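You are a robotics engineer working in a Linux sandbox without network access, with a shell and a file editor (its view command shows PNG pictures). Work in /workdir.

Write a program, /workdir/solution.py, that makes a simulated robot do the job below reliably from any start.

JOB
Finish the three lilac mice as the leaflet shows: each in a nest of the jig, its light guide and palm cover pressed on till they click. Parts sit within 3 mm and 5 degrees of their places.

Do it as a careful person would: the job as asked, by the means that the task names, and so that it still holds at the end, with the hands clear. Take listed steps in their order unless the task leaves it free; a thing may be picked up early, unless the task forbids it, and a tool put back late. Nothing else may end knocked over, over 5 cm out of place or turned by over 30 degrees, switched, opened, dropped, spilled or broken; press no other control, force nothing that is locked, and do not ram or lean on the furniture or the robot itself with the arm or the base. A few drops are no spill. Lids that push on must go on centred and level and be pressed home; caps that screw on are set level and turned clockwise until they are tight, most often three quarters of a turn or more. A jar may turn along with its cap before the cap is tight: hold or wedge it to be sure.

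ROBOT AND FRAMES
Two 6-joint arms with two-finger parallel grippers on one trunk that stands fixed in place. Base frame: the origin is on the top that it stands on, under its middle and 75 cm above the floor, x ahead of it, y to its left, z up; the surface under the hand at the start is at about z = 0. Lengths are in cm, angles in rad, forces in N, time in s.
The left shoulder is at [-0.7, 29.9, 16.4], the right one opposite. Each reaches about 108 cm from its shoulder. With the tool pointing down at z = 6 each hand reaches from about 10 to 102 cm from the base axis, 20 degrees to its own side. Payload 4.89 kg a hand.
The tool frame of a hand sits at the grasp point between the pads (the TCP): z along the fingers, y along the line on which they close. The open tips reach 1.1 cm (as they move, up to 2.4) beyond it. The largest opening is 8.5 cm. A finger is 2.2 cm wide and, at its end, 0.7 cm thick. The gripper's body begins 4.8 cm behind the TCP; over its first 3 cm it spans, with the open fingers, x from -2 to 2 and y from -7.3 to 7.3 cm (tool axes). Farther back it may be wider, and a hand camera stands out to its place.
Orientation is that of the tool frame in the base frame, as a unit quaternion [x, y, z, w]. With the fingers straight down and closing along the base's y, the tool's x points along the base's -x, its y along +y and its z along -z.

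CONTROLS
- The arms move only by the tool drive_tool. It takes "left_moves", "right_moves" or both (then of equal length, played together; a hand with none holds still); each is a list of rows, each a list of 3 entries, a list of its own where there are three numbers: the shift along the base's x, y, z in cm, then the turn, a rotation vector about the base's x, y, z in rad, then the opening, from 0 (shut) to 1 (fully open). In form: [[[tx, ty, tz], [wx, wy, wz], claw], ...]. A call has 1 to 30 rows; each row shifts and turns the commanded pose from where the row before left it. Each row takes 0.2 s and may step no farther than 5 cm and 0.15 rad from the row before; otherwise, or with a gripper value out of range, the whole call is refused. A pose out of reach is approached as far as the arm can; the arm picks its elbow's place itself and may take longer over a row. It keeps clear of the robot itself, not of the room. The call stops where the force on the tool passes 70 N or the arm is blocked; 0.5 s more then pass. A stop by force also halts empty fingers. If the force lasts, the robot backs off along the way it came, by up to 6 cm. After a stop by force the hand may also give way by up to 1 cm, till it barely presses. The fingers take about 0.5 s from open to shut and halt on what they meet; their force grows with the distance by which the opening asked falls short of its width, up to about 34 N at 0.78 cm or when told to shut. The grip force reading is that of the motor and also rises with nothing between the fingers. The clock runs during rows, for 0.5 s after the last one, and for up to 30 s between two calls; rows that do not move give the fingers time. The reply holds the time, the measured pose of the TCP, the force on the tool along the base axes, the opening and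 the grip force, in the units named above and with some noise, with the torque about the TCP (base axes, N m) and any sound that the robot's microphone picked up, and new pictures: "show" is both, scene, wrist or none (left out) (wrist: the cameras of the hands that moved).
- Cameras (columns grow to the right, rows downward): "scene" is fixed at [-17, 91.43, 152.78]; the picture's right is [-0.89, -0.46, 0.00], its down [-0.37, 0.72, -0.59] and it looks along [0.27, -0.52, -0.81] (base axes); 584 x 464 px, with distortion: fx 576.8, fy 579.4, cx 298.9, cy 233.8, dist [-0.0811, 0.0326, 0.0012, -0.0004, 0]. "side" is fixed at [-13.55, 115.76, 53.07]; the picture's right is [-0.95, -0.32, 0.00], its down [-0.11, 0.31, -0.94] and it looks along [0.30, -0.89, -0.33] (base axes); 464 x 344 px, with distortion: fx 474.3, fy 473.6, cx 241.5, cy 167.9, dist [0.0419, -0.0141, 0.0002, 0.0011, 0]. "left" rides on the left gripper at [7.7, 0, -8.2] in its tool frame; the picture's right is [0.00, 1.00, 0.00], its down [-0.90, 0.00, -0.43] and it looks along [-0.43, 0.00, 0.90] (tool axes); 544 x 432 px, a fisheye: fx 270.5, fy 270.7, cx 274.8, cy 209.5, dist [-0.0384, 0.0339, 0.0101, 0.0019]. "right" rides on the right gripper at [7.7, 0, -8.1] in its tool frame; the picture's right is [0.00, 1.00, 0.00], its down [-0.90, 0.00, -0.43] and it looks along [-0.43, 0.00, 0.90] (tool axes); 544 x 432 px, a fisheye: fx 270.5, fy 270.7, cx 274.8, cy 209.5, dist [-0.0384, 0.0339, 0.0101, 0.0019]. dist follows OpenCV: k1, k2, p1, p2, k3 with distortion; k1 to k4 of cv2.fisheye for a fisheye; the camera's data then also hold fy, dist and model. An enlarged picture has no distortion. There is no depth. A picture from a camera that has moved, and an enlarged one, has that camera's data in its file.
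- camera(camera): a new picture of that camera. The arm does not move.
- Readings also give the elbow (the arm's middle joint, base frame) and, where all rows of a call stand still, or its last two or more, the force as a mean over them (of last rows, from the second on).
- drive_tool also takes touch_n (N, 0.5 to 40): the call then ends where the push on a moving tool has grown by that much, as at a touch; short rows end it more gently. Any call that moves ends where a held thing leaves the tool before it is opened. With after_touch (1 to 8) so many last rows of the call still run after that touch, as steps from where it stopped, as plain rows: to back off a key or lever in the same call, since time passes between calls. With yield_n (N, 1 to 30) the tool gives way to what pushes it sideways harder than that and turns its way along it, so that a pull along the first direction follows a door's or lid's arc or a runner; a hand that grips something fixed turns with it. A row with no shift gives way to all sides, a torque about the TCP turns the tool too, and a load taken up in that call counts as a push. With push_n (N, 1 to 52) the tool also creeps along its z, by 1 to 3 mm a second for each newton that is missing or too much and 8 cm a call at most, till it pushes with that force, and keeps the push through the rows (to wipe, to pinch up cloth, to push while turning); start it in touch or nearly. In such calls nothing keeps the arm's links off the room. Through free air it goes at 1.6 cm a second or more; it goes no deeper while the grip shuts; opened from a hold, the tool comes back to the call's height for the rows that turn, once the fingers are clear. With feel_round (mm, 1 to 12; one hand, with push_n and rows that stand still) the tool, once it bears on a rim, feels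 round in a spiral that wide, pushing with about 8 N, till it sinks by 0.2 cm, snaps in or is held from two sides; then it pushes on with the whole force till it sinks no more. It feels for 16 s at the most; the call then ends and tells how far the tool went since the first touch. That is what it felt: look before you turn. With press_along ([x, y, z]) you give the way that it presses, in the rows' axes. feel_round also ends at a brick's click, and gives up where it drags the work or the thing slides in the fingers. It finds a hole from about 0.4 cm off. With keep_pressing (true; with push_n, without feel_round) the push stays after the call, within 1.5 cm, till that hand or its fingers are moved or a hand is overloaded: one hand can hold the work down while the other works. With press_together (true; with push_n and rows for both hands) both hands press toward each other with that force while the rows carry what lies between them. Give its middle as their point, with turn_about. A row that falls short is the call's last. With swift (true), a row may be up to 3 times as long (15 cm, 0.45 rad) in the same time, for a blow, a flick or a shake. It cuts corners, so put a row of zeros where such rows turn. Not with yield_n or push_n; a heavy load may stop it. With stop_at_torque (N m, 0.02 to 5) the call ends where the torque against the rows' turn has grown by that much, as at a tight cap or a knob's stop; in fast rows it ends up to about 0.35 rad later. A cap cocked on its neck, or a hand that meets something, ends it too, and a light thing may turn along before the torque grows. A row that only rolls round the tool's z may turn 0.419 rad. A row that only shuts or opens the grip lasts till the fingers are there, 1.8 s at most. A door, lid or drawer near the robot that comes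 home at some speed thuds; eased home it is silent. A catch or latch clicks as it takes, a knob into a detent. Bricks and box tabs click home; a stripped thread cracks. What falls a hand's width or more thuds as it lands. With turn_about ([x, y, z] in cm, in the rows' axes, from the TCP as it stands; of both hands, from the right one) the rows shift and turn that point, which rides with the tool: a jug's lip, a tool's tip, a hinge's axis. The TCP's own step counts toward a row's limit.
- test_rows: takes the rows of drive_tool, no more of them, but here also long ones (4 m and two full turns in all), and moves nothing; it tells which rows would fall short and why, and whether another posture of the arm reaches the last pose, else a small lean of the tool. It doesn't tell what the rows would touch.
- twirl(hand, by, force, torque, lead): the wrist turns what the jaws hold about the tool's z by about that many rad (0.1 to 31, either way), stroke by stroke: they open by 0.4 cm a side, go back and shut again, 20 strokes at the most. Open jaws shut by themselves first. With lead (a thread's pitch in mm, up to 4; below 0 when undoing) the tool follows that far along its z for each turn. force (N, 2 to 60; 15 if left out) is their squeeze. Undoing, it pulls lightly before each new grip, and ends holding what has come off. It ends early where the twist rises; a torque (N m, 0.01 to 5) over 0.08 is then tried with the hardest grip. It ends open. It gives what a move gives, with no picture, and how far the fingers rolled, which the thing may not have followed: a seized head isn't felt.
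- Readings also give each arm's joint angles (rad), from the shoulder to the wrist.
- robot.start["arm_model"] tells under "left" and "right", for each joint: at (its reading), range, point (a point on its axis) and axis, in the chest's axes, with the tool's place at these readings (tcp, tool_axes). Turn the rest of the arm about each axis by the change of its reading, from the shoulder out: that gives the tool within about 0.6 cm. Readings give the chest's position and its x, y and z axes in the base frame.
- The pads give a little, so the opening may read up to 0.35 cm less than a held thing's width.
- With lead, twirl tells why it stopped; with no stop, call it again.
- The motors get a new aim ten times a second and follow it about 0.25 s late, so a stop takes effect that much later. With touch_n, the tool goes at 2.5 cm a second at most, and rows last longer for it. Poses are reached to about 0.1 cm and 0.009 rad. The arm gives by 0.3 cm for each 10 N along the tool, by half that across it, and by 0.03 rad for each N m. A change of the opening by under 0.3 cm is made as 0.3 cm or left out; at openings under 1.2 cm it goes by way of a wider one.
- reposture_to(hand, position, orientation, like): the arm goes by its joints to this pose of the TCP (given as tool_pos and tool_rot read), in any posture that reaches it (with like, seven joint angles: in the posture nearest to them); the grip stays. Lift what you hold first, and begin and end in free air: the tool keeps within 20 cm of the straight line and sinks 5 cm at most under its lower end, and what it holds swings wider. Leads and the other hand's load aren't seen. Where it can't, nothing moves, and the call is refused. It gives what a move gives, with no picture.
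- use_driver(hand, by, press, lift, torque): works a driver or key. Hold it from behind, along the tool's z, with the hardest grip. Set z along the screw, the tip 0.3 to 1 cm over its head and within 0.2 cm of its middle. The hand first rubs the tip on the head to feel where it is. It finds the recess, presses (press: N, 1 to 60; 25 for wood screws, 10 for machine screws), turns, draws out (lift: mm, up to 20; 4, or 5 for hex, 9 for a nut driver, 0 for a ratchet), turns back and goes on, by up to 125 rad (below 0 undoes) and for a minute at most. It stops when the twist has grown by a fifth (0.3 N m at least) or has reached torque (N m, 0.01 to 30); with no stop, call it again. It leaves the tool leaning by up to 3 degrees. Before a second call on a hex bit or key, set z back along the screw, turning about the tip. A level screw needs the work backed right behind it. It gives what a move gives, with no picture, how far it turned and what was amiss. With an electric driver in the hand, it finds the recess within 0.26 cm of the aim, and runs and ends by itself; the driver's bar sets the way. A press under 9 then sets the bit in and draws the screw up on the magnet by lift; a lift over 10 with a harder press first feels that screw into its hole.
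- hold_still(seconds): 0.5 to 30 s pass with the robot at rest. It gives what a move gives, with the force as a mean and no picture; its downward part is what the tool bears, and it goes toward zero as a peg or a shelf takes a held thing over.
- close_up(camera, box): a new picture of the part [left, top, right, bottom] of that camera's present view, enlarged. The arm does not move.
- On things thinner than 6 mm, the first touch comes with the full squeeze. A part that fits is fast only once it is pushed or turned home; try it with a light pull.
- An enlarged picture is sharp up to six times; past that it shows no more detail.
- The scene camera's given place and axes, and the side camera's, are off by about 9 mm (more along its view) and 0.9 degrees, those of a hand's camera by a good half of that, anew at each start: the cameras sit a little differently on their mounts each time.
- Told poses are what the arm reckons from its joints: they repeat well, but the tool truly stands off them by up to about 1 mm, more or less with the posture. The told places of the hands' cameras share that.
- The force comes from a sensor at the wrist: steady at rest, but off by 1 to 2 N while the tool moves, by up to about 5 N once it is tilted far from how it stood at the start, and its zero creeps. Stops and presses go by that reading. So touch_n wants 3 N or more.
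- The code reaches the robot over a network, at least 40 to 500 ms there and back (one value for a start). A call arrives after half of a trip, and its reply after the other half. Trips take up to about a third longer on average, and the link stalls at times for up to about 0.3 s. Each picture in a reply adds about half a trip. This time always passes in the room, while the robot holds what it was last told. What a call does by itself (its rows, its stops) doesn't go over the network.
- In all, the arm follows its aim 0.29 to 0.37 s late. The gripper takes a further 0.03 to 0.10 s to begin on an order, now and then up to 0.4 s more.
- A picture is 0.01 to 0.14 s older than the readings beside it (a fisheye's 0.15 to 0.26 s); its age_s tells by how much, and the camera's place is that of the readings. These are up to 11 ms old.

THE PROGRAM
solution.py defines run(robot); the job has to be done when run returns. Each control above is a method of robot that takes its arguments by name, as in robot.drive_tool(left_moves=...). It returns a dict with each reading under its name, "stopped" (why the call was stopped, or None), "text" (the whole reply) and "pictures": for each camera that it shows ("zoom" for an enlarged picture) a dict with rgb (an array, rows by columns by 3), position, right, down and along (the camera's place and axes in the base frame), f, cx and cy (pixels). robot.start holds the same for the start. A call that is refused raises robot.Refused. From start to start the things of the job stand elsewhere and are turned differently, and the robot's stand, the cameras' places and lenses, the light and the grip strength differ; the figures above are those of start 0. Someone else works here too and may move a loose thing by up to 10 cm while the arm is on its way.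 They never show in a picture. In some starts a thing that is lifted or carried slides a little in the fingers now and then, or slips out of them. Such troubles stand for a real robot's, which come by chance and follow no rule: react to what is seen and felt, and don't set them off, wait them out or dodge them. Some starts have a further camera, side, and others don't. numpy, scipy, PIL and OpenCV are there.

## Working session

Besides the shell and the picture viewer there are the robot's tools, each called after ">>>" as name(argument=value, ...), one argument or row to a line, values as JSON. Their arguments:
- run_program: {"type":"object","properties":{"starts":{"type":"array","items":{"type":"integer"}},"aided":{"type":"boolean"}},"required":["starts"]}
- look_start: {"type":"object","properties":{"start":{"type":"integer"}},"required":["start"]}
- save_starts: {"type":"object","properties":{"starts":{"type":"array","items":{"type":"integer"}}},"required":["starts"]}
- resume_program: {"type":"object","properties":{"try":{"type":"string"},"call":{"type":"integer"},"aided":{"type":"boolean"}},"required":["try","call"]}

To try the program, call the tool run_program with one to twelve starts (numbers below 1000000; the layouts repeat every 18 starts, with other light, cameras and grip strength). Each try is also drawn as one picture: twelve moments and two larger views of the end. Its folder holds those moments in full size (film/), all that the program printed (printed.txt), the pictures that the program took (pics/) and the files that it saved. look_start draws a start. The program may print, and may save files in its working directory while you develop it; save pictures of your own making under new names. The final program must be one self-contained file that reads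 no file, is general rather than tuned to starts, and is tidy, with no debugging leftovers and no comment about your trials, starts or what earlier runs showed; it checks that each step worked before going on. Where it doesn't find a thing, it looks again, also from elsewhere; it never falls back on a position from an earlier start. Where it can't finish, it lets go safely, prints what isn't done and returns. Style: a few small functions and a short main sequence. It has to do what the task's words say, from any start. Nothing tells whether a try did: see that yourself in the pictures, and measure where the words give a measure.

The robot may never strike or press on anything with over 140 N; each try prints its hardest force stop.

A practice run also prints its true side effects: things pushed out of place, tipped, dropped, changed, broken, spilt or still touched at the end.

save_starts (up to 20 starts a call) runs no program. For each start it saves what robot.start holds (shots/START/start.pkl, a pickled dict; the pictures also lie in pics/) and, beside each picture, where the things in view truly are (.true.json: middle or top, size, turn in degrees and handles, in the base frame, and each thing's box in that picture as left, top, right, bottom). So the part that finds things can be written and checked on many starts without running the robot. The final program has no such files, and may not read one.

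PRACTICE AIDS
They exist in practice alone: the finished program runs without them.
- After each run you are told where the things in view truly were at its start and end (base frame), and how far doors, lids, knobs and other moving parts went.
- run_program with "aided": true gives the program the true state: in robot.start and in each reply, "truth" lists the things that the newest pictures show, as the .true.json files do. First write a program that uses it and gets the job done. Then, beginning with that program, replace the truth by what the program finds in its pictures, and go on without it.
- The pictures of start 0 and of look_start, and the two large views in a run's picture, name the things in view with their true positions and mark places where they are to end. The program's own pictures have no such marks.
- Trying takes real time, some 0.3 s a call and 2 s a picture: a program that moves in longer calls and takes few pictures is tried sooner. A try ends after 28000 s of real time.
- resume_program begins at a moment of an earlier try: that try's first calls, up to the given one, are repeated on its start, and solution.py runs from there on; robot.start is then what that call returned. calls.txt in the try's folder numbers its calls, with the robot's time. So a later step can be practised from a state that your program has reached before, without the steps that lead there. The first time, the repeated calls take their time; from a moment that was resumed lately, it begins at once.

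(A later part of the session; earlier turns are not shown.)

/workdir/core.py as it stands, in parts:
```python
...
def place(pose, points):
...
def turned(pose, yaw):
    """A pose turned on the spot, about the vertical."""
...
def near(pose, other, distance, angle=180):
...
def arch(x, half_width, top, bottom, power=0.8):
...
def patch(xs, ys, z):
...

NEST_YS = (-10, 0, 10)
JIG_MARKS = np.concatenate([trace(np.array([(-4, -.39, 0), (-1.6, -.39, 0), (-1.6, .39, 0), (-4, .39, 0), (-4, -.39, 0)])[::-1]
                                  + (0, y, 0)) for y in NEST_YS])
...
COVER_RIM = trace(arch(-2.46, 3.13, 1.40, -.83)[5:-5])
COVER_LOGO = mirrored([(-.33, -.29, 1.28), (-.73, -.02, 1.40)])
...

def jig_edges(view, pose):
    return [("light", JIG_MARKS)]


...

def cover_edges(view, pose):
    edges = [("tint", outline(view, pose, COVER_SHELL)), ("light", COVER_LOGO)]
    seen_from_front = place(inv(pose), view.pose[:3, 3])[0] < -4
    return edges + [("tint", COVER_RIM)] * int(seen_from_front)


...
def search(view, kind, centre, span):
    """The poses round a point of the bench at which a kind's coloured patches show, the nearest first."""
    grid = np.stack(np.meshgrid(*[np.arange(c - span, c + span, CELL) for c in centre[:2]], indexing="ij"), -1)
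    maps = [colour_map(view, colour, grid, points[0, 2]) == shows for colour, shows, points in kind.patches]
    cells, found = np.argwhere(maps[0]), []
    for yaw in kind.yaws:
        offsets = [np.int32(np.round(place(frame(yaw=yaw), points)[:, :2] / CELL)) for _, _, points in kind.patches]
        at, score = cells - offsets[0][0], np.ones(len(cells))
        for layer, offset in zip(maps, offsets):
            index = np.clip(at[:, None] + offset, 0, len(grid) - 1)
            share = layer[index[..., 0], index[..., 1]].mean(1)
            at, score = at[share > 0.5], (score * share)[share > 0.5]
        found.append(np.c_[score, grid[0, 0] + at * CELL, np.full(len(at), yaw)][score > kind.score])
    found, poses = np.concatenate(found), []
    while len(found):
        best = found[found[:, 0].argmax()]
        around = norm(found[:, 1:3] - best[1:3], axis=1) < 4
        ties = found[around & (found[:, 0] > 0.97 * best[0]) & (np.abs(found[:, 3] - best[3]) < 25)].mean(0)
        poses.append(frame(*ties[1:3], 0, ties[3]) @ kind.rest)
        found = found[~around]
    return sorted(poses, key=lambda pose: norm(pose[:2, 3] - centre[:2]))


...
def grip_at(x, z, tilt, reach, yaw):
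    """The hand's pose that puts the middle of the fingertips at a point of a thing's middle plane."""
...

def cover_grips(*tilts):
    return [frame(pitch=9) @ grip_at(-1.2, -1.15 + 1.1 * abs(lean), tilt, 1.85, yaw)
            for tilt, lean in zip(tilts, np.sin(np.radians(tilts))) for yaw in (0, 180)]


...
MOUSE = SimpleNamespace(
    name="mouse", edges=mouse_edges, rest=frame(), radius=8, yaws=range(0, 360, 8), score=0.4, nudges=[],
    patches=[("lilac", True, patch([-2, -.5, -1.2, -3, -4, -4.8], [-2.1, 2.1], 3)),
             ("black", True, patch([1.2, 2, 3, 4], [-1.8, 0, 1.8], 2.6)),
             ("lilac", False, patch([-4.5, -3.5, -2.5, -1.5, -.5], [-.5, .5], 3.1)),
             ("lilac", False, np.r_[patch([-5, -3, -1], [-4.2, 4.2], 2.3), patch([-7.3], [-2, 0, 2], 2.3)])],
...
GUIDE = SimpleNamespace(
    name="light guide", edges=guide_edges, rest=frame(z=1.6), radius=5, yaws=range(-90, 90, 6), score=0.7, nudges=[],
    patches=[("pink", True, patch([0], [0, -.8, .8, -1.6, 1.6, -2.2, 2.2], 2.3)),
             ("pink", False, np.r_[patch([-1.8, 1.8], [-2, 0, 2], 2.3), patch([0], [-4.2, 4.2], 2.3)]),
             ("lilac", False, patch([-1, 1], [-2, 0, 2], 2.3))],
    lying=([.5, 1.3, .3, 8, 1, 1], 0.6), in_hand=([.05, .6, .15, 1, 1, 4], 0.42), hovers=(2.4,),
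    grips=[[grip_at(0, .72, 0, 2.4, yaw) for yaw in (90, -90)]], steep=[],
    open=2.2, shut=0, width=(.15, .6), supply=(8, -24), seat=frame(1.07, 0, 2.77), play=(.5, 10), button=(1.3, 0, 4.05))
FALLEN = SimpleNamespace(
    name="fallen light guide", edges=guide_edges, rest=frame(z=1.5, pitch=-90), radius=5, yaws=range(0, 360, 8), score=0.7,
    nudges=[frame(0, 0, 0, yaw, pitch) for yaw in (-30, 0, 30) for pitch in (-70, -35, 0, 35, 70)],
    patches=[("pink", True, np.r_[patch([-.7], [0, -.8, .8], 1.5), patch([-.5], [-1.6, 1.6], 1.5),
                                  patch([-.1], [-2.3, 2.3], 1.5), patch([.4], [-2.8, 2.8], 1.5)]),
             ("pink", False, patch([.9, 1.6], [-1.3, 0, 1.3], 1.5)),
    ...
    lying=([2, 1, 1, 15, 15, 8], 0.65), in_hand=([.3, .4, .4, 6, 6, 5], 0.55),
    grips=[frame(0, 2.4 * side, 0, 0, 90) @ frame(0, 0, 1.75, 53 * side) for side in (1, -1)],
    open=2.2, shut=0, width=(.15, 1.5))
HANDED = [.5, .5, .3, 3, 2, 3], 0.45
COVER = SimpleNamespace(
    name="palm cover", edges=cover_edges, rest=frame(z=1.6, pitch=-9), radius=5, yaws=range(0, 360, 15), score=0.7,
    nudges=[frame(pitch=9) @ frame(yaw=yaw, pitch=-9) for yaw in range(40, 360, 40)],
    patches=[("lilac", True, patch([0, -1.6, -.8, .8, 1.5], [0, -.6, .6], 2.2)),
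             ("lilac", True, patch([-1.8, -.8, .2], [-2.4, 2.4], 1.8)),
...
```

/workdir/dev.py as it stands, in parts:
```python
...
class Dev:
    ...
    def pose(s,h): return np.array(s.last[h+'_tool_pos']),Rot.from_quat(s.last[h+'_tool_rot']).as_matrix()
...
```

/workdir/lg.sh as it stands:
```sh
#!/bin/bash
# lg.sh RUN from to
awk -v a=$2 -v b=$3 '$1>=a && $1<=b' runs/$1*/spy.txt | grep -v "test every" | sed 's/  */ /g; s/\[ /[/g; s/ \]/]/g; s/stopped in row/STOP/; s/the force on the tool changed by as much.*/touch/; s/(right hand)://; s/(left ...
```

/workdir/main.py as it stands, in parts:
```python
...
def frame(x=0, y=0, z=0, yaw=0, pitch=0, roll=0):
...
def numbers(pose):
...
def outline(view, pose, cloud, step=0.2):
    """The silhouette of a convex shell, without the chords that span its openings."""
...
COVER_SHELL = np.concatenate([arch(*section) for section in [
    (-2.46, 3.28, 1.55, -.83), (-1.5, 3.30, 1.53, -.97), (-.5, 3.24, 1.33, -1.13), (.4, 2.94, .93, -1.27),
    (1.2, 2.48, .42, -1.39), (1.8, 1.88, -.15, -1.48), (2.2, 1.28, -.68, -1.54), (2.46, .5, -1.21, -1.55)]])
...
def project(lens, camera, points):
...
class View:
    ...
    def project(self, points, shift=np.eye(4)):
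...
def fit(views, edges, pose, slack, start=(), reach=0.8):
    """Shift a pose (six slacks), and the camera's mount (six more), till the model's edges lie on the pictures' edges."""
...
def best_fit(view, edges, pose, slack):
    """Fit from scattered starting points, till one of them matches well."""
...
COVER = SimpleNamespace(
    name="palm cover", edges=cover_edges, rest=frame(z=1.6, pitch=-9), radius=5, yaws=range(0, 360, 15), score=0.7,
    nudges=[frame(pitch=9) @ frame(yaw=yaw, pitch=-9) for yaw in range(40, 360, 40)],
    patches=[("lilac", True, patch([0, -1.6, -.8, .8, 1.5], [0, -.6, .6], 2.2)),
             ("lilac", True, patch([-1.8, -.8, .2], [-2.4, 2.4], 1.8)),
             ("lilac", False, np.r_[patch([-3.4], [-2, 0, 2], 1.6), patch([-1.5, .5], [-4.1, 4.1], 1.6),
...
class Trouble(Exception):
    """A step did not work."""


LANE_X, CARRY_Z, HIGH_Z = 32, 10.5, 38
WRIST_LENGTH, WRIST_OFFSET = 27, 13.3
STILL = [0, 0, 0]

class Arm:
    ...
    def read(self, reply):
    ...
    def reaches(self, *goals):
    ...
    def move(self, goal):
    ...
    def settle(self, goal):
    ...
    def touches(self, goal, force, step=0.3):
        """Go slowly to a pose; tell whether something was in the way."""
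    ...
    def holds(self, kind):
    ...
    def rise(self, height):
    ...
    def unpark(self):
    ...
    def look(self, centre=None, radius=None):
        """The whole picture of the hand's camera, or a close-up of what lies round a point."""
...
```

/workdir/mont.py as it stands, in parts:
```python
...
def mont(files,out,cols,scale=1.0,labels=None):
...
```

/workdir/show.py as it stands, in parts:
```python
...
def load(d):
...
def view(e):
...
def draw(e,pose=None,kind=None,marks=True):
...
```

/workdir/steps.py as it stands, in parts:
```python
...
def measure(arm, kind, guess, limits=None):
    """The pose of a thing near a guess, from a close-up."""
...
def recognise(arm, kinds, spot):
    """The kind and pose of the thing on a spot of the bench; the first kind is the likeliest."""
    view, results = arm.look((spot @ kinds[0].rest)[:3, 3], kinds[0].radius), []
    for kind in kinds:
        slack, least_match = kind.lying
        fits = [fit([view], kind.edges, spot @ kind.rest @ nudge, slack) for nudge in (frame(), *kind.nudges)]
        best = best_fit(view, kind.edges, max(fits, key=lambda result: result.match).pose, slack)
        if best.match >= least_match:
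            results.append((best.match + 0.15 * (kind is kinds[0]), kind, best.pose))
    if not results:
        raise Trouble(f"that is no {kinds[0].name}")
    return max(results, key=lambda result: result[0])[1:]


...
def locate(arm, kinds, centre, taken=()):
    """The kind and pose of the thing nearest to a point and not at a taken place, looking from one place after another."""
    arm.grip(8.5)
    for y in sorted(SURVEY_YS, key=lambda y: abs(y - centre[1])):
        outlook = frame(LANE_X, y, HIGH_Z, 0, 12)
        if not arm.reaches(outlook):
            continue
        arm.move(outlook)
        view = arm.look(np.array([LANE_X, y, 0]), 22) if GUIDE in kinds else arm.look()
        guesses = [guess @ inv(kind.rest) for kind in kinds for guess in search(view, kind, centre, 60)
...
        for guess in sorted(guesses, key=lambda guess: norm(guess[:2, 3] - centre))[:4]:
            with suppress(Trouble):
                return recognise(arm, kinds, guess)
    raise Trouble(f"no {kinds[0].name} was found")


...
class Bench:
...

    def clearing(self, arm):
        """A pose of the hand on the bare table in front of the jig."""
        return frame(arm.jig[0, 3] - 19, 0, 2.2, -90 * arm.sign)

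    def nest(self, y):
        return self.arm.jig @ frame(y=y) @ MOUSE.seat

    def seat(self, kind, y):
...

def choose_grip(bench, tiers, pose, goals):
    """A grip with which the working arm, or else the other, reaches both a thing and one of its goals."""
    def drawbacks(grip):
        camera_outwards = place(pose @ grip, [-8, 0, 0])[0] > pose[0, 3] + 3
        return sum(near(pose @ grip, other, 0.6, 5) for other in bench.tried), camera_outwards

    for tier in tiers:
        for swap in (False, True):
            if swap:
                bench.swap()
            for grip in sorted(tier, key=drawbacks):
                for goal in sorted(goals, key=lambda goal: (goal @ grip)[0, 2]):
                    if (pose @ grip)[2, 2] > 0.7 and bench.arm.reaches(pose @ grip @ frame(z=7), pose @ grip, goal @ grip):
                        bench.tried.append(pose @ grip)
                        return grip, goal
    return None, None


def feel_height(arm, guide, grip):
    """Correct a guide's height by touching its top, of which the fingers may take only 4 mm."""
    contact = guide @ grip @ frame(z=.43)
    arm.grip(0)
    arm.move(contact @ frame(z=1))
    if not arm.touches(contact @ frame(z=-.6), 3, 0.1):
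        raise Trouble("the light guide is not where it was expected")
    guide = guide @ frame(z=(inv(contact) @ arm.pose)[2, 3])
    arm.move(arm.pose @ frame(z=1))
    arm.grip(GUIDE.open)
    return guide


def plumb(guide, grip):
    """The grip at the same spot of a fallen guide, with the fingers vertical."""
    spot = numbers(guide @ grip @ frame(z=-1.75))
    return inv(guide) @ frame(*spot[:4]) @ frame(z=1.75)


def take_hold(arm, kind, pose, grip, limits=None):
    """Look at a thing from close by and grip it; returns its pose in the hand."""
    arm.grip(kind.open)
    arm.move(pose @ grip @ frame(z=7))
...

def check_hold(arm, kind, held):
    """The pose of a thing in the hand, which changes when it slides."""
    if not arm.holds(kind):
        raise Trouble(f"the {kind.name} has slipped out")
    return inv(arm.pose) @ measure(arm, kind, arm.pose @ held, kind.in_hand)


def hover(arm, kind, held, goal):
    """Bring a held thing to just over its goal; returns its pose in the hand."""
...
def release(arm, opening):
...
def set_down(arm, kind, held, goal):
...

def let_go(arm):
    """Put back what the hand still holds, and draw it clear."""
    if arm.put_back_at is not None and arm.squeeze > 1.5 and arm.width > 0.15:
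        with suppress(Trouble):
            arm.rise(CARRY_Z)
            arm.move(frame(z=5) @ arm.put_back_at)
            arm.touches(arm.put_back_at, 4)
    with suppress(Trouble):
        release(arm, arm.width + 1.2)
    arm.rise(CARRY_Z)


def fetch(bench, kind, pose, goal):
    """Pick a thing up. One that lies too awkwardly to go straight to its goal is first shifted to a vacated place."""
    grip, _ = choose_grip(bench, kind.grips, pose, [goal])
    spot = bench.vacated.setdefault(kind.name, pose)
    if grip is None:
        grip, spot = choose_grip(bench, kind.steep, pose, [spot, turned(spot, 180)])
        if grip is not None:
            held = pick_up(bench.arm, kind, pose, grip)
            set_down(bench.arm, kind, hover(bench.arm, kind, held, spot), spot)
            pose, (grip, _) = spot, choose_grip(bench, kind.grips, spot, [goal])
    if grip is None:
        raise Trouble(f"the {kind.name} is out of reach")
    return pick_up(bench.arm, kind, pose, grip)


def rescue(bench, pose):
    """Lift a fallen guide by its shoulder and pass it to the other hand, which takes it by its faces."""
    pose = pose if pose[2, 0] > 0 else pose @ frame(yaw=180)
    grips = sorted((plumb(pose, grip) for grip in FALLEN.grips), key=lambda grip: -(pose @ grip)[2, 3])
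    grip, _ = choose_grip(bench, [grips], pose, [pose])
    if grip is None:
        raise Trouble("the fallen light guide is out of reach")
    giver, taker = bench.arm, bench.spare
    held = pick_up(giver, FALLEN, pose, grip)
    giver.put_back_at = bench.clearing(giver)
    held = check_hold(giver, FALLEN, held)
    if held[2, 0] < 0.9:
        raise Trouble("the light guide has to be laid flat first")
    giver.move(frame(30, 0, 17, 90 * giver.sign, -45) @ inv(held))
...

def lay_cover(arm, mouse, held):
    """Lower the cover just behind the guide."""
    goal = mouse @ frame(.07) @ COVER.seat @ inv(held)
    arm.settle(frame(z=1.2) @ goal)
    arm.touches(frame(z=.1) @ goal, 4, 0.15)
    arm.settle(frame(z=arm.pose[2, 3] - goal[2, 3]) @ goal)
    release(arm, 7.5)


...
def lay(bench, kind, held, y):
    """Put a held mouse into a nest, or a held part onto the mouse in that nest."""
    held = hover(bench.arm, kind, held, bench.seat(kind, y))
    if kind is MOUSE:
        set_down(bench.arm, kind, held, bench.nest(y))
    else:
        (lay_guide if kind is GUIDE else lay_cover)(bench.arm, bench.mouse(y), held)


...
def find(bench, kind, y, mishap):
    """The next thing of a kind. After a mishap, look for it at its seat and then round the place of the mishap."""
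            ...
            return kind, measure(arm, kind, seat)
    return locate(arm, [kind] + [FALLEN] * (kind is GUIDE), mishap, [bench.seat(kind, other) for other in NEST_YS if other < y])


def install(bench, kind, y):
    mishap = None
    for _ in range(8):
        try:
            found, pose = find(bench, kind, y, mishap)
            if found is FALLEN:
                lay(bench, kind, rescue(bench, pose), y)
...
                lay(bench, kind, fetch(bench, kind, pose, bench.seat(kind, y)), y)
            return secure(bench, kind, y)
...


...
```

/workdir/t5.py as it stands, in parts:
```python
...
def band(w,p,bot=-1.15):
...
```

View /workdir/v/a.png

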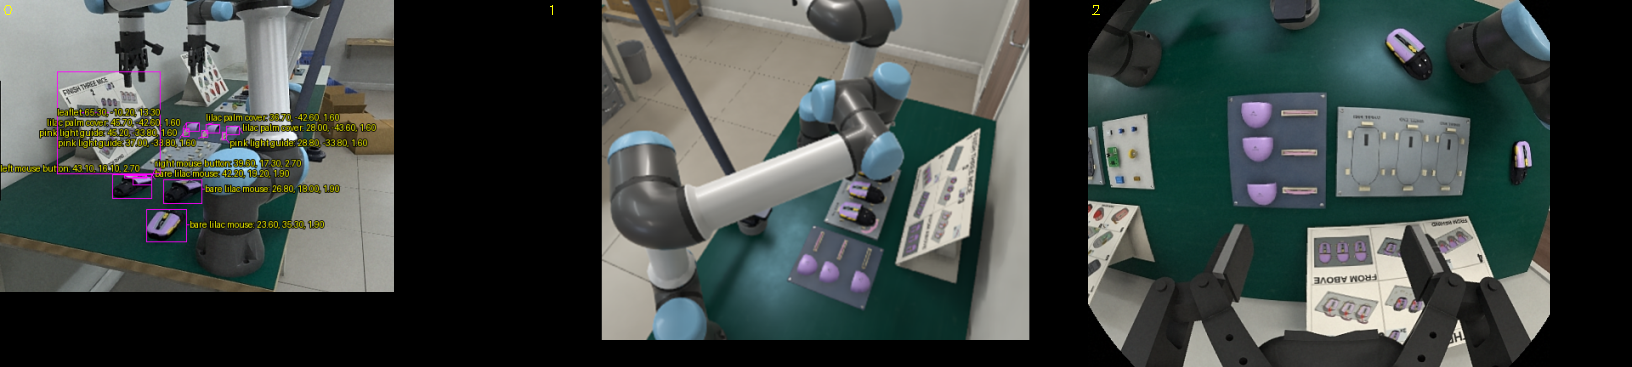

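```bash
cd /workdir && ./lg.sh 032_start204 68 72 100; cat > t7.py <<'E'
from show import *
from main import *
import time
np.set_printoptions(suppress=True,precision=2,linewidth=200)
UP=SimpleNamespace(**vars(COVER)); UP.edges=lambda view,pose:[("tint", outline(view, pose, COVER_SHELL))]
UP.rest=frame(z=1.4,pitch=156); UP.nudges=[inv(UP.rest)@frame(yaw=y)@UP.rest for y in range(40,360,40)]; UP.lying=([.6,.6,.6,6,5,6],.7)
ims=[];lab=[]
for r,I in [('202',[100,101]),('205',[87,96,98,100,104]),('206',[112,121,131,133,136,138]),('207',[173,174])]:
    L=load('032_start'+r)
    for i in I:
        e=L[i]; v=view(e); spot=e['guess'] if e['tag']=='recognise' else e['guess']@inv(COVER.rest); out=[]
        for k in (COVER,UP):
            fits=[fit([v],k.edges,spot@k.rest@n,k.lying[0]) for n in (frame(),*k.nudges)]
            out.append(best_fit(v,k.edges,max(fits,key=lambda r:r.match).pose,k.lying[0]))
        t=min([t for t in e['truth'] if 'cover' in t['name']],key=lambda t:norm(out[1].pose[:3,3]-t['centre']))
        print(r,i,'cover %.2f up %.2f'%(out[0].match,out[1].match),numbers(out[1].pose@frame(pitch=-156)),t['centre'],t['yaw'],t['tilt'])
        ims.append(draw(e,out[1].pose,UP)); lab.append(f'{r} {i}')
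mont(ims,'v/a.png',5,.45,lab)
E
python3 t7.py
```

```text
68 l 4 t 140.2 p [42.32, 15.11, 2.73] F [0.1, -0.1, 0.0] w 6.6 g 32.2 
69 l 6 t 142.2 p [42.32, 15.1, 10.45] F [-0.1, 0.1, -1.3] w 6.6 g 32.8 
70 l 13 t 145.7 p [31.98, 0.37, 10.52] F [-0.2, 0.1, 0.0] w 7.88 g 0.1 
71 l 3 t 147.7 p [31.98, 0.38, 10.52] F [0.0, 0.5, 0.0] w 0.0 g 26.5 
71 PRINT Trying again: the left arm did not arrive: INJECTED mouse.
72 l 4 t 149.5 p [31.98, 0.38, 10.52] F [-0.3, 0.3, 0.0] w 1.2 g 0.1 
202 100 cover 0.70 up 0.97 [ 23.74  -0.84   1.2  170.46  -0.66   4.71] [23.7, -0.9, 1.0] 81.0 156
202 101 cover 0.57 up 0.97 [ 23.72  -0.95   0.98 170.74   0.18   5.05] [23.7, -0.9, 1.0] 81.0 156
205 87 cover 1.00 up 1.00 [ 27.58 -22.66  -0.09  95.36  19.2   -0.68] [27.5, -22.8, 1.9] -175.0 1
205 96 cover 0.38 up 0.97 [ 22.71 -43.47   1.78  87.17  -0.09  -5.57] [22.6, -43.6, 1.4] -3.0 156
205 98 cover 0.58 up 0.97 [ 22.72 -43.36   1.75  87.47   0.09  -5.54] [22.6, -43.6, 1.4] -3.0 156
205 100 cover 0.61 up 0.97 [ 22.76 -43.19   1.8   87.48   0.01  -5.5 ] [22.6, -43.6, 1.4] -3.0 156
205 104 cover 0.46 up 0.97 [ 22.79 -43.13   1.72  87.41  -0.02  -5.4 ] [22.6, -43.6, 1.4] -3.0 156
206 112 cover 1.00 up 0.82 [ 31.36  -7.48  -0.15 175.54  23.51 -12.36] [31.3, -7.7, 1.6] -90.0 9
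206 121 cover 0.44 up 0.97 [  38.3    -9.93    1.38 -136.78   -0.09    4.77] [38.4, -10.0, 1.4] 133.0 156
206 131 cover 0.37 up 0.97 [  38.31   -9.91    1.45 -136.8    -0.11    4.73] [38.4, -10.0, 1.4] 133.0 156
206 133 cover 0.57 up 0.98 [  38.36   -9.96    1.47 -136.78    0.03    5.08] [38.4, -10.0, 1.4] 133.0 156
206 136 cover 0.70 up 0.97 [  38.22   -9.84    1.57 -137.06   -0.13    3.63] [38.4, -10.0, 1.4] 133.0 156
206 138 cover 0.50 up 0.91 [  38.41   -9.95    1.44 -137.02    0.35    5.38] [38.4, -10.0, 1.4] 133.0 156
207 173 cover 0.87 up 0.97 [ 33.63 -41.46   1.53 -77.67  -0.51  -5.39] [33.7, -41.5, 1.4] -168.0 156
207 174 cover 0.64 up 0.97 [ 33.65 -41.49   1.45 -77.57   0.54  -5.09] [33.7, -41.5, 1.4] -168.0 156
```

```bash
cd /workdir && cat > t8.py <<'E'
import re,glob,numpy as np
num=lambda s:np.array([float(x) for x in re.findall(r'-?\d+\.?\d*',s)])
for f in sorted(glob.glob('runs/025*/spy.txt')+glob.glob('runs/032*/spy.txt')):
    L=[l for l in open(f) if ' test ' not in l]
    for i,l in enumerate(L):
        if "'touch_n': 5}" in l and re.search(r' w 0\.3\d ',l) and 'stopped' in l:
            p=num(re.search(r' p \[(.*?)\]',l)[1]); F=[];X=[]
            j=i-1
            while re.match(r'\d+ +[lr] 4 t',L[j]): F.append(num(re.search(r' F \[(.*?)\]',L[j])[1])[0]); X.append(num(re.search(r' p \[(.*?)\]',L[j])[1])[0]); j-=1
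            nx=L[i+1:i+6]; m=[x for x in nx if 'seated' in x and 'mouse' in x]; g=[x for x in nx if 'seated' in x and 'guide' in x]
            s=f"{f[9:17]} n={len(F):2d} F {np.array(F[::-1][-4:])} sd {np.std(F[1:]):.2f} z {p[2]:.2f}"
            if m:
                a=num(re.search(r' at \[(.*?)\]',m[0])[1]); s+=f" off {p[0]-a[0]-1.07:5.2f} pre {X[0]-a[0]-1.07:5.2f} dz {p[2]-a[2]:.2f}"
            if g: s+=' d '+str(num(re.search(r' d \[(.*?)\]',g[0])[1])[[0,2]])
            print(s)
E
python3 t8.py
```

```text
numpy/_core/_methods.py:222: RuntimeWarning: Degrees of freedom <= 0 for slice
  ret = _var(a, axis=axis, dtype=dtype, out=out, ddof=ddof,
numpy/_core/_methods.py:180: RuntimeWarning: invalid value encountered in divide
  arrmean = um.true_divide(arrmean, div, out=arrmean,
numpy/_core/_methods.py:214: RuntimeWarning: invalid value encountered in scalar divide
  ret = ret.dtype.type(ret / rcount)
Traceback (most recent call last):
  File "/workdir/t8.py", line 13, in <module>
    a=num(re.search(r' at \[(.*?)\]',m[0])[1]); s+=f" off {p[0]-a[0]-1.07:5.2f} pre {X[0]-a[0]-1.07:5.2f} dz {p[2]-a[2]:.2f}"
                                                                                     ~^^^
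IndexError: list index out of range
```

```bash
cd /workdir && sed -i 's/            s=f"{f\[9:17\]}/            if len(F)<2: continue\n            s=f"{f[5:8]}-{f[14:17]}/' t8.py && python3 t8.py
```

```text
(no output)
```

```bash
cd /workdir && grep -n "touch_n': 5" runs/032_start200/spy.txt | cut -c1-200 | tail -3; grep -B2 "touch_n': 5" runs/032_start200/spy.txt | tail -3 | cut -c1-100; sed -n 6,12p t8.py
```

```text
182:189    l 7 {'touch_n': 5} t 404.3 p [38.59, -9.9, 7.27] F [-0.3, 0.2, 1.2] w 0.35 g 29.4 stopped in row 4 (left hand): the force on the tool changed by as much as was asked; the commanded pose now
234:240    l 7 {'touch_n': 5} t 502.4 p [38.56, 0.05, 7.27] F [-0.5, 1.1, 0.9] w 0.35 g 29.5 stopped in row 5 (left hand): the force on the tool changed by as much as was asked; the commanded pose now
285:290    l 7 {'touch_n': 5} t 598.6 p [38.57, 10.19, 7.29] F [-0.7, 0.1, 1.2] w 0.35 g 29.3 stopped in row 4 (left hand): the force on the tool changed by as much as was asked; the commanded pose no
288    l 4  t 595.0 p [38.59, 10.17, 7.65] F [-0.5, 0.5, -0.1] w 0.35 g 29.5 
289    l 4  t 596.9 p [38.56, 10.18, 7.66] F [1.2, 0.2, 0.1] w 0.35 g 29.2 
290    l 7 {'touch_n': 5} t 598.6 p [38.57, 10.19, 7.29] F [-0.7, 0.1, 1.2] w 0.35 g 29.3 stopped in
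        if "'touch_n': 5}" in l and re.search(r' w 0\.3\d ',l) and 'stopped' in l:
            p=num(re.search(r' p \[(.*?)\]',l)[1]); F=[];X=[]
            j=i-1
            while re.match(r'\d+ +[lr] 4 t',L[j]): F.append(num(re.search(r' F \[(.*?)\]',L[j])[1])[0]); X.append(num(re.search(r' p \[(.*?)\]',L[j])[1])[0]); j-=1
            nx=L[i+1:i+6]; m=[x for x in nx if 'seated' in x and 'mouse' in x]; g=[x for x in nx if 'seated' in x and 'guide' in x]
            if len(F)<2: continue
            s=f"{f[5:8]}-{f[14:17]} n={len(F):2d} F {np.array(F[::-1][-4:])} sd {np.std(F[1:]):.2f} z {p[2]:.2f}"
```

```bash
cd /workdir && sed -i 's/\[lr\] 4 t/[lr] 4 +t/' t8.py && python3 t8.py
```

```text
025-1/s n=10 F [-0.1 -0.1 -0.4  2.2] sd 0.24 z 7.29 off -0.04 pre -0.07 dz 6.23 d [-0.01  0.03]
025-1/s n= 7 F [ 0.1 -0.4 -0.1  2.1] sd 0.26 z 7.45
025-11/ n=10 F [-0.8 -0.9 -0.9  2. ] sd 0.23 z 7.42
025-14/ n= 6 F [0.7 0.5 0.7 2.2] sd 0.19 z 7.26 off -0.01 pre -0.04 dz 6.28 d [-0.02 -0.01]
025-15/ n= 8 F [-0.2  0.2 -0.2  1.9] sd 0.18 z 7.25 off  0.00 pre -0.01 dz 6.25 d [-0.02  0.02]
025-15/ n= 7 F [0.5 0.7 0.5 2.9] sd 0.29 z 7.51
025-16/ n= 9 F [0.5 0.8 1.3 3.8] sd 0.36 z 7.30 off -0.01 pre -0.04 dz 6.21 d [-0.02 -0.  ]
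025-4/s n= 7 F [0.6 0.5 0.5 1.6] sd 0.14 z 7.28 off -0.08 pre -0.05 dz 6.30 d [-0.01 -0.  ]
025-4/s n= 9 F [0.3 0.5 0.7 3. ] sd 0.22 z 7.32
025-4/s n= 8 F [0.7 0.9 0.5 2.1] sd 0.25 z 7.29 off -0.06 pre -0.06 dz 6.29 d [-0.02 -0.  ]
025-4/s n= 9 F [0.3 0.5 0.8 3.4] sd 0.31 z 7.31 off -0.05 pre -0.06 dz 6.31 d [-0.02 -0.01]
025-8/s n= 8 F [0.5 0.4 1.8 3.4] sd 0.48 z 7.30 off -0.12 pre -0.16 dz 6.22 d [-0.03  0.02]
025-9/s n=10 F [0.8 0.7 1.1 3.8] sd 0.33 z 7.32
025-9/s n=10 F [0.8 0.8 0.6 3.2] sd 0.25 z 7.75
025-9/s n=11 F [0.9 0.7 1.  5.3] sd 0.34 z 7.68
025-9/s n= 9 F [0.2 0.4 0.7 2. ] sd 0.16 z 7.22 off  0.01 pre -0.05 dz 6.24 d [-0.03  0.01]
025-9/s n=10 F [0.4 0.4 0.7 3.6] sd 0.21 z 7.74
025-9/s n=10 F [-0.3  0.   0.1  2.8] sd 0.13 z 7.54
025-9/s n= 9 F [0.  0.1 0.  1.4] sd 0.17 z 7.23 off -0.19 pre -0.21 dz 6.26 d [-0.01  0.02]
032-200 n= 8 F [-0.6 -0.2 -0.6  2. ] sd 0.24 z 7.27 off -0.06 pre -0.09 dz 6.25 d [-0.03  0.13]
032-200 n= 7 F [-0.7 -0.6 -0.6  0.9] sd 0.20 z 7.27 off -0.09 pre -0.09 dz 6.27 d [-0.02  0.13]
032-200 n= 6 F [-1.2 -0.9 -0.5  1.2] sd 0.28 z 7.29 off -0.08 pre -0.09 dz 6.26 d [-0.02  0.13]
032-201 n= 6 F [-0.6 -0.2  0.1  1. ] sd 0.26 z 7.32 off  0.02 pre  0.00 dz 6.29 d [0.01 0.13]
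032-201 n= 9 F [-0.6 -1.  -0.8  1.4] sd 0.24 z 7.41
032-201 n= 5 F [-0.6  0.   0.6  0.8] sd 0.50 z 7.31 off  0.11 pre  0.22 dz 6.26 d [0.4  0.35]
032-202 n= 7 F [0.1 0.4 0.1 2.6] sd 0.16 z 7.24 off -0.16 pre -0.17 dz 6.29 d [-0.01  0.14]
032-202 n= 9 F [-0.5  0.  -0.3  2.5] sd 0.25 z 7.28 off -0.03 pre -0.04 dz 6.30 d [-0.    0.13]
032-202 n=10 F [-0.7 -0.6  0.3  2. ] sd 0.40 z 7.26 off -0.07 pre -0.07 dz 6.27 d [0.02 0.12]
032-203 n= 8 F [ 0.   0.3 -0.1  2.4] sd 0.19 z 7.26 off -0.13 pre -0.16 dz 6.25 d [-0.02  0.12]
032-203 n= 9 F [0.1 0.2 1.1 2.4] sd 0.37 z 7.27 off -0.25 pre -0.23 dz 6.24 d [0.04 0.12]
032-205 n= 8 F [0.8 0.8 0.9 1.9] sd 0.28 z 7.27 off -0.02 pre -0.02 dz 6.25 d [-0.    0.14]
032-206 n=10 F [-1.1 -1.2 -0.8  1.3] sd 0.17 z 7.23 off -0.08 pre -0.08 dz 6.23 d [-0.01  0.09]
032-206 n= 9 F [-0.9 -0.7 -0.9  1.6] sd 0.22 z 7.24 off -0.03 pre -0.04 dz 6.23 d [-0.03  0.1 ]
032-207 n= 9 F [-0.7 -0.2  0.2  2.8] sd 0.35 z 7.27 off -0.07 pre -0.07 dz 6.29 d [0.02 0.07]
032-207 n= 9 F [-0.5  0.   0.   1.4] sd 0.24 z 7.53
032-207 n= 9 F [ 0.  -0.1  1.1  1.4] sd 0.60 z 7.26 off -0.09 pre -0.13 dz 6.18 d [-0.    0.12]
```

```bash
cd /workdir && python3 - <<'E'
s=open('core.py').read()
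def rep(a,b):
    global s
    assert s.count(a)==1,(s.count(a),a)
    s=s.replace(a,b)
rep('''NEST_YS = (-10, 0, 10)
''','''def block(x0, x1, y0, y1, z):
    return patch(np.linspace(x0, x1, 2 + int((x1 - x0) / .3)), np.linspace(y0, y1, 2 + int((y1 - y0) / .3)), z)


NEST_YS = (-10, 0, 10)
''')
rep('''

def jig_edges(view, pose):''','''MOUSE_TOP = np.concatenate([np.minimum(COVER_SHELL + (3.88, 0, 2.43), (9, 9, 1.2))] + [
    arch(x, np.interp(x, [-6.3, -5, 1.3, 1.4, 4.7, 5.5], [1.5, 3.2, 3.3, 2.4, 2, 1]),
         np.interp(x, [-6.3, -5.3, 0, 1.3, 1.4, 3.5, 5.5], [1.9, 2.8, 4.3, 4.3, 3.1, 3.1, 1.6]), 1.2, .5)
    for x in np.arange(-6.3, 5.5, .3)])
NEST_TOP = np.concatenate([MOUSE_TOP + (.65, 0, 0), block(-6.5, -5.5, -1.2, 1.2, .8), block(6.7, 7.7, -1.2, 1.2, .8),
                           block(-4.5, -3.2, -3.9, 3.9, .8), block(3.1, 4.4, -4.1, 4.1, .8)])
FIXTURES = np.concatenate([block(-9.5, 9.5, -16, 16, 0), block(-12.3, 12.3, -39.4, -18.3, -.6)]
                          + [block(x - .6, x + .6, -27.5, -20.1, .7) for x in (-8.2, 0, 8.2)]
                          + [NEST_TOP + (0, y, 0) for y in NEST_YS])


def jig_edges(view, pose):''')
rep('''def cover_edges(view, pose):
    edges = [("tint", outline(view, pose, COVER_SHELL)), ("light", COVER_LOGO)]
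    seen_from_front = place(inv(pose), view.pose[:3, 3])[0] < -4
    return edges + [("tint", COVER_RIM)] * int(seen_from_front)
''','''def shell_edges(view, pose):
    return [("tint", outline(view, pose, COVER_SHELL))]


def cover_edges(view, pose):
    seen_from_front = place(inv(pose), view.pose[:3, 3])[0] < -4
    return shell_edges(view, pose) + [("light", COVER_LOGO)] + [("tint", COVER_RIM)] * int(seen_from_front)
''')
rep('''def cover_grips(*tilts):''','''def band_spots(y, z, slope, *twists):
    """Places on both halves of a guide's band, with x along the band."""
    return [frame(0, y * side, z, 0, 90) @ frame(yaw=(90 - slope) * side + twist) for side in (1, -1) for twist in twists]


def all_round(pitch):
    return [frame(pitch=-pitch) @ frame(yaw=yaw, pitch=pitch) for yaw in range(40, 360, 40)]


def cover_grips(*tilts):''')
rep("    open=2.2, shut=0, width=(.15, .6),","    open=1.6, shut=0, width=(.15, .6),")
rep('''for yaw in (-30, 0, 30) for pitch in (-70, -35, 0, 35, 70)],''','''for yaw in (-30, 0, 30) for pitch in range(0, 360, 36)],''')
rep('''    grips=[frame(0, 2.4 * side, 0, 0, 90) @ frame(0, 0, 1.75, 53 * side) for side in (1, -1)],
    open=2.2, shut=0, width=(.15, 1.5))
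HANDED = [.5, .5, .3, 3, 2, 3], 0.45
''','''    shoulders=band_spots(2.4, .1, 37, 0),
    spots=[spot for at in [(.6, .6, 5), (1.5, .55, 15), (2.4, .1, 37), (3, -.6, 62), (3.2, -1.4, 80)]
           for spot in band_spots(*at, -20, 0, 20, 160, 180, 200)],
    open=2.1, shut=0, width=(.15, 1.7))
''')
rep("    nudges=[frame(pitch=9) @ frame(yaw=yaw, pitch=-9) for yaw in range(40, 360, 40)],\n","")
rep("yaws=range(0, 360, 15), score=0.7,\n","yaws=range(0, 360, 15), score=0.7,\n    nudges=all_round(-9),\n")
s+='''UPTURNED = SimpleNamespace(
    name="upturned palm cover", edges=shell_edges, rest=frame(z=1.2, pitch=156), radius=5, nudges=all_round(156), yaws=[],
    lying=([.6, .6, .6, 8, 6, 6], 0.75), hovers=(),
    grips=[[grip_at(-.9, -.1, tilt, 1.85, yaw) for tilt in tilts for yaw in (0, 180)] for tilts in ([-156], [-136, -176, -121, 169])],
    front=grip_at(-.5, -.9, -88, 1.85, 0), open=7.5, shut=5.75, width=(5.6, 6.8))
GUIDE.dropped, COVER.dropped, MOUSE.dropped = [FALLEN], [UPTURNED], []
CLEARING = frame(11, 14, 0, -90)
'''
open('core.py','w').write(s)

s=open('steps.py').read()
rep("best.match + 0.15 * (kind is kinds[0])","best.match + 0.06 * (kind is kinds[0])")
rep('''        view = arm.look(np.array([LANE_X, y, 0]), 22) if GUIDE in kinds else arm.look()
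        guesses = [guess @ inv(kind.rest) for kind in kinds for guess in search(view, kind, centre, 60)
                   if not any(norm((guess - pose)[:2, 3]) < 2.5 for pose in taken)]
        for guess in sorted(guesses, key=lambda guess: norm(guess[:2, 3] - centre))[:4]:
            with suppress(Trouble):
                return recognise(arm, kinds, guess)
''','''        view = arm.look(np.array([min(centre[0] + 8, LANE_X), y, 0]), 22) if GUIDE in kinds else arm.look()
        spots = [spot for kind in kinds if kind.yaws for spot in search(view, kind, centre, 60)
                 if not any(norm((spot - pose)[:2, 3]) < 2.5 for pose in taken)]
        for spot in sorted(spots, key=lambda spot: norm(spot[:2, 3] - centre))[:4]:
            with suppress(Trouble):
                return recognise(arm, kinds, spot)
''')
rep('''    def clearing(self, arm):
        """A pose of the hand on the bare table in front of the jig."""
        return frame(arm.jig[0, 3] - 19, 0, 2.2, -90 * arm.sign)

''','')
rep('''    def nest(self, y):''','''    def tries(self, hand):
        return sum(near(hand, other, 0.6, 8) for other in self.tried)

    def nest(self, y):''')
i,j=s.index("def choose_grip("),s.index("def check_hold(")
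s=s[:i]+'''def choose_grip(bench, tiers, pose, goals):
    """The first grip with which the working arm, or else the other, reaches both a thing and one of its goals."""
    for tier in tiers:
        for swap in (False, True):
            if swap:
                bench.swap()
            for grip in tier:
                for goal in sorted(goals, key=lambda goal: (goal @ grip)[0, 2]):
                    if bench.arm.reaches(pose @ grip @ frame(z=7), pose @ grip, goal @ grip):
                        return grip, goal
    raise OutOfReach("no grip is within reach")


def ranked(bench, tiers, pose):
    """The grips that come from above: first those not yet tried, and those with the camera away from the leaflet."""
    def drawbacks(grip):
        return bench.tries(pose @ grip), place(pose @ grip, [-8, 0, 0])[0] > pose[0, 3] + 3

    return [sorted((grip for grip in tier if (pose @ grip)[2, 2] > 0.7), key=drawbacks) for tier in tiers]


def feel_height(arm, guide, grip):
    """Correct a guide's height by touching its top, of which the fingers may take only 4 mm."""
    contact = guide @ grip @ frame(z=.43)
    arm.grip(0)
    arm.move(contact @ frame(z=1))
    if not arm.touches(contact @ frame(z=-.6), 3, 0.1):
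        raise Trouble("the light guide is not where it was expected")
    guide = guide @ frame(z=(inv(contact) @ arm.pose)[2, 3])
    arm.move(arm.pose @ frame(z=1))
    arm.grip(GUIDE.open)
    return guide


def close_on(arm, kind, put_back_at):
    arm.grip(kind.shut)
    if not arm.holds(kind):
        raise Trouble(f"the {kind.name} was not gripped")
    arm.put_back_at, arm.clicked = put_back_at, False


def pick_up(bench, kind, pose, grip):
    """Look at a thing from close by, grip it and lift it; returns its pose in the hand."""
    arm = bench.arm
    bench.tried.append(pose @ grip)
    arm.grip(kind.open)
    arm.move(pose @ grip @ frame(z=7))
    pose = measure(arm, kind, pose)
    if kind is GUIDE:
        pose = feel_height(arm, pose, grip)
    else:
        arm.move(pose @ grip @ frame(z=4))
    blocked = arm.touches(pose @ grip, 6)
    if not near(arm.pose @ inv(grip), measure(arm, kind, pose), 0.7):
        raise Trouble(f"the {kind.name} is not between the fingers")
    if not blocked:
        arm.settle(pose @ grip)
    close_on(arm, kind, arm.pose)
    arm.rise(CARRY_Z)
    return inv(grip)


'''+s[j:]
i,j=s.index("def let_go("),s.index("def lay_cover(")
s=s[:i]+'''def let_go(arm):
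    """Put back what the hand still holds, and draw it clear."""
    holding = arm.squeeze > 1.5 and arm.width > 0.15
    if holding and arm.put_back_at is not None:
        with suppress(Trouble):
            arm.rise(CARRY_Z)
            arm.move(frame(z=5) @ arm.put_back_at)
            arm.touches(arm.put_back_at, 4)
    with suppress(Trouble):
        release(arm, arm.width + 1.0 * holding)
    arm.rise(CARRY_Z)


def shift(bench, kind, tiers, pose, spots):
    """Move a thing to one of some spots; returns that spot."""
    grip, spot = choose_grip(bench, tiers, pose, spots)
    held = pick_up(bench, kind, pose, grip)
    set_down(bench.arm, kind, hover(bench.arm, kind, held, spot), spot)
    return spot


def fetch(bench, kind, pose, goal):
    """Pick a thing up. One that lies too awkwardly to go straight to its goal is first shifted to a vacated place."""
    spot = bench.vacated.setdefault(kind.name, pose)
    try:
        grip, _ = choose_grip(bench, ranked(bench, kind.grips, pose), pose, [goal])
    except OutOfReach:
        pose = shift(bench, kind, ranked(bench, kind.steep, pose), pose, [spot, turned(spot, 180)])
        grip, _ = choose_grip(bench, ranked(bench, kind.grips, pose), pose, [goal])
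    return pick_up(bench, kind, pose, grip)


# ---------------------------------------------------------------- rescuing what has slipped out

def turn_over(bench, pose):
    """Take an upturned cover from its front, in the clearing, and tip it back onto its rim; returns its new pose."""
    spot = CLEARING @ UPTURNED.rest
    if not near(pose, spot, 2, 20):
        pose = shift(bench, UPTURNED, ranked(bench, UPTURNED.grips, pose), pose, [spot])
    shift(bench, UPTURNED, [[UPTURNED.front]], pose, [CLEARING @ frame(0, 0, 2.8, yaw, 41) for yaw in (180, 90)])
    return locate(bench.arm, [COVER], CLEARING[:2, 3])[1]


def pinch_at(arm, guide, spot):
    """A vertical hand that pinches a fallen guide at a spot, and by how much its fingers can overlap it there."""
    x, y, z, yaw = numbers(guide @ spot)[:4]
    along, across, height = place(inv(frame(x, y, 0, yaw)) @ arm.jig, FIXTURES).T
    gap = np.maximum(np.abs(along) - 1.15, np.abs(across) - FALLEN.open / 2 - .75).clip(0)
    floor = np.max(height - 2.2 * gap, initial=0)
    return frame(x, y, max(floor, z - .4) + 2.3, yaw), z + .2 - floor


def choose_pinch(bench, guide):
    """The spot of a fallen guide that has the most room round it; a shoulder if that will do."""
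    def merit(spot):
        hand, overlap = pinch_at(bench.arm, guide, spot)
        at_leaflet = place(inv(bench.arm.jig) @ hand, [(-10, 0, 0), (0, 7, 0), (0, -7, 0)])[:, 0].max() > 14
        return min(overlap, .6) + .25 * any(spot is other for other in FALLEN.shoulders) - .2 * bench.tries(hand) - at_leaflet

    spots = sorted(FALLEN.shoulders + FALLEN.spots, key=merit, reverse=True)[:6]
    hands = [pinch_at(bench.arm, guide, spot)[0] for spot in spots]
    hand, _ = choose_grip(bench, [hands], frame(), [frame()])
    return next(spot for spot, other in zip(spots, hands) if other is hand)


def pinch_up(bench, guide):
    """Lift a fallen guide by its edges; returns its pose in the hand."""
    for height in (10, 5):
        guide = guide if guide[2, 0] > 0 else guide @ frame(yaw=180)
        spot = choose_pinch(bench, guide)
        arm = bench.arm
        arm.grip(FALLEN.open)
        arm.move(frame(z=height) @ pinch_at(arm, guide, spot)[0])
        guide = measure(arm, FALLEN, guide) if height < 10 else recognise(arm, [FALLEN], guide @ inv(FALLEN.rest))[1]
    hand, _ = pinch_at(arm, guide, spot)
    bench.tried.append(hand)
    arm.settle(frame(z=1.5) @ hand)
    arm.touches(frame(z=-.3) @ hand, 5, 0.15)
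    if arm.pose[2, 3] > hand[2, 3] + .3:
        raise Trouble("the fingers find no room beside the light guide")
    held = inv(arm.pose) @ guide
    close_on(arm, FALLEN, CLEARING @ frame(z=2.2))
    if arm.touches(frame(z=2) @ arm.pose, 10):
        arm.put_back_at = None
        raise Trouble("the light guide is caught")
    arm.rise(CARRY_Z)
    if not any(spot is other for other in FALLEN.shoulders) or held[2, 0] < 0.95:
        raise Trouble("the light guide has to be laid flat first")
    return check_hold(arm, FALLEN, held)


def hand_over(bench, held):
    """Pass a guide that is held by its shoulder to the other hand, which takes it by its faces."""
    giver, taker = bench.arm, bench.spare
    giver.move(frame(30, 0, 17, 90 * giver.sign, -45) @ inv(held))
    guide = giver.pose @ check_hold(giver, FALLEN, held)
    grip = max(GUIDE.grips[0], key=lambda grip: (guide @ grip)[0, 0])
    taker.unpark()
    taker.move(guide @ grip @ frame(z=7))
    taker.settle(feel_height(taker, guide, grip) @ grip)
    close_on(taker, GUIDE, giver.put_back_at)
    release(giver, FALLEN.open)
    bench.swap()
    return inv(grip)


# ---------------------------------------------------------------- putting together

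def lay_guide(bench, y, held):
    """Bring the guide up against the wall of its groove, and lower it along that till a finger rests on the wall."""
    arm = bench.arm
    for _ in range(5):
        mouse = bench.mouse(y)
        goal, forward = mouse @ frame(z=.8) @ GUIDE.seat @ inv(held), -mouse[:3, 0]
        arm.settle(frame(*-.25 * forward) @ goal)
        free = arm.force
        for _ in range(10):
            arm.shift(0.08 * forward)
            if (free - arm.force) @ forward > 1.3 and (goal - arm.pose)[:3, 3] @ forward < .08:
                break
        rests = arm.touches(frame(z=-1) @ arm.pose, 5)
        if not arm.holds(GUIDE):
            break
        if rests and arm.pose[2, 3] < mouse[2, 3] + 6.4:
            return release(arm, 1.0)
    raise Trouble("the light guide does not go into its groove")


'''+s[j:]
rep('''def lay_cover(arm, mouse, held):
    """Lower the cover just behind the guide."""
    goal = mouse @ frame(.07)''','''def lay_cover(bench, y, held):
    """Lower the cover just behind the guide."""
    arm, goal = bench.arm, bench.mouse(y) @ frame(.07)''')
rep("(bench.arm, bench.mouse(y), held)","(bench, y, held)")
rep("[kind] + [FALLEN] * (kind is GUIDE), mishap","[kind] + kind.dropped, mishap")
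rep('''    for _ in range(8):
        try:
            found, pose = find(bench, kind, y, mishap)
            if found is FALLEN:
                lay(bench, kind, rescue(bench, pose), y)
            elif not (kind is GUIDE and near(pose, bench.seat(kind, y), *kind.play)):
''','''    for _ in range(12):
        try:
            found, pose = find(bench, kind, y, mishap)
            if found is UPTURNED:
                pose = turn_over(bench, pose)
            if found is FALLEN:
                lay(bench, kind, hand_over(bench, pinch_up(bench, pose)), y)
            elif not (kind is GUIDE and near(pose, bench.seat(kind, y), 1) and near(pose, bench.mouse(y) @ kind.seat, *kind.play)):
''')
open('steps.py','w').write(s)
s=open('core.py').read()
rep("poses.append(frame(*ties[1:3], 0, ties[3]) @ kind.rest)","poses.append(frame(*ties[1:3], 0, ties[3]))")
rep('''    return sorted(poses, key=lambda pose: norm(pose[:2, 3] - centre[:2]))''','''    return poses''')
rep('''"""The poses round a point of the bench at which a kind's coloured patches show, the nearest first."""''','''"""The spots of the bench, round a point, at which a kind's coloured patches show."""''')
rep("play=(.5, 10)","play=(.4, 10)")
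open('core.py','w').write(s)
s=open('arm.py').read()
rep('''    """A step did not work."""
''','''    """A step did not work."""


class OutOfReach(Trouble):
    """Neither arm can take a thing in the way that was asked."""
''')
open('arm.py','w').write(s)
E
cat core.py arm.py steps.py > main.py; python3 -c "import main; print(len(main.FIXTURES))"; sed -n '/^def recognise/,/^def seated/p' steps.py
```

```text
18410
def recognise(arm, kinds, spot):
    """The kind and pose of the thing on a spot of the bench; the first kind is the likeliest."""
    view, results = arm.look((spot @ kinds[0].rest)[:3, 3], kinds[0].radius), []
    for kind in kinds:
        slack, least_match = kind.lying
        fits = [fit([view], kind.edges, spot @ kind.rest @ nudge, slack) for nudge in (frame(), *kind.nudges)]
        best = best_fit(view, kind.edges, max(fits, key=lambda result: result.match).pose, slack)
        if best.match >= least_match:
            results.append((best.match + 0.06 * (kind is kinds[0]), kind, best.pose))
    if not results:
        raise Trouble(f"that is no {kinds[0].name}")
    return max(results, key=lambda result: result[0])[1:]


def seated(arm, kind, seat):
```

```bash
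cd /workdir && cat > t9.py <<'E'
from show import *
from main import *
import main as M
np.set_printoptions(suppress=True,precision=2,linewidth=200)
JG={'201':(32,-5),'202':(37,0),'203':(32,0),'206':(32,25),'207':(37,-10)}
ims=[];lab=[]
for r,I in [('201',[46,51,128,78]),('202',[60]),('203',[52]),('206',[48,54]),('207',[53,67,90,94,98,124])]:
    L=load('032_start'+r)
    for i in I:
        e=L[i]; g=e['fit']; g=g if g[2,0]>0 else g@frame(yaw=180)
        arm=SimpleNamespace(jig=frame(*JG[r],1.03)); b=SimpleNamespace(arm=arm,tries=lambda h:0)
        M.choose_grip=lambda b,t,p,go:(t[0][0],None)
        spot=choose_pinch(b,g); h,ov=pinch_at(arm,g,spot); im=draw(e,marks=False); v=view(e)
        for sg in (1,-1):
            P=place(h,[(x,sg*y,-2.3) for x,y in [(-1.1,1.05),(1.1,1.05),(1.1,1.75),(-1.1,1.75)]])
            cv2.polylines(im,[np.int32(v.project(P))],True,(0,255,0),2)
        ims.append(im); lab.append(f"{r} {i} ov {ov:.2f} z {h[2,3]-2.3:.2f} {'SH' if any(spot is o for o in FALLEN.shoulders) else ''}")
mont(ims,'v/a.png',5,.5,lab)
for r in ['200','202','206']:
    L=load('032_start'+r)
    for i,e in enumerate(L):
        if e.get('tag')=='recognise' and e['kind']=='light guide':
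            v=view(e); out=[]
            for k in (GUIDE,FALLEN):
                fits=[fit([v],k.edges,e['guess']@k.rest@n,k.lying[0]) for n in (frame(),*k.nudges)]
                out.append(best_fit(v,k.edges,max(fits,key=lambda r:r.match).pose,k.lying[0]))
            print(r,i,'%.2f %.2f'%(out[0].match,out[1].match),numbers(out[1].pose))
E
python3 t9.py
```

```text
200 41 0.86 0.86 [ 45.22 -23.75   1.6    0.43   0.68   1.71]
200 50 0.89 0.89 [ 37.03 -23.74   1.66   0.28   0.55   1.81]
200 59 0.99 1.00 [ 28.83 -23.74   1.62   0.03  -0.48   0.56]
202 41 0.86 0.86 [ 45.11 -23.85   1.56   0.29   1.24   1.57]
202 50 0.89 0.89 [ 36.94 -23.82   1.48   0.04   1.02   1.11]
202 77 0.99 0.99 [ 28.79 -23.8    1.45  -0.02  -0.55   1.6 ]
206 41 0.89 0.89 [40.16  1.19  1.48 -0.04  0.25  0.69]
206 52 0.27 0.96 [37.55 12.35  2.97 75.79 73.82 95.54]
206 70 0.23 1.00 [ 38.13  12.12   2.03  93.54  83.26 127.41]
206 87 0.95 0.96 [31.99  1.19  1.44 -0.06 -0.43  0.57]
206 96 0.23 1.00 [ 38.14  12.14   2.03  89.02  82.88 122.75]
206 97 0.31 0.50 [ 39.27  14.04   0.98 -42.84  24.55 -56.05]
206 98 0.30 0.39 [  54.9     5.8     1.34   87.51    2.47 -148.8 ]
206 99 0.96 1.00 [ 23.7    1.34  -0.24 179.79  -4.17 176.94]
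```

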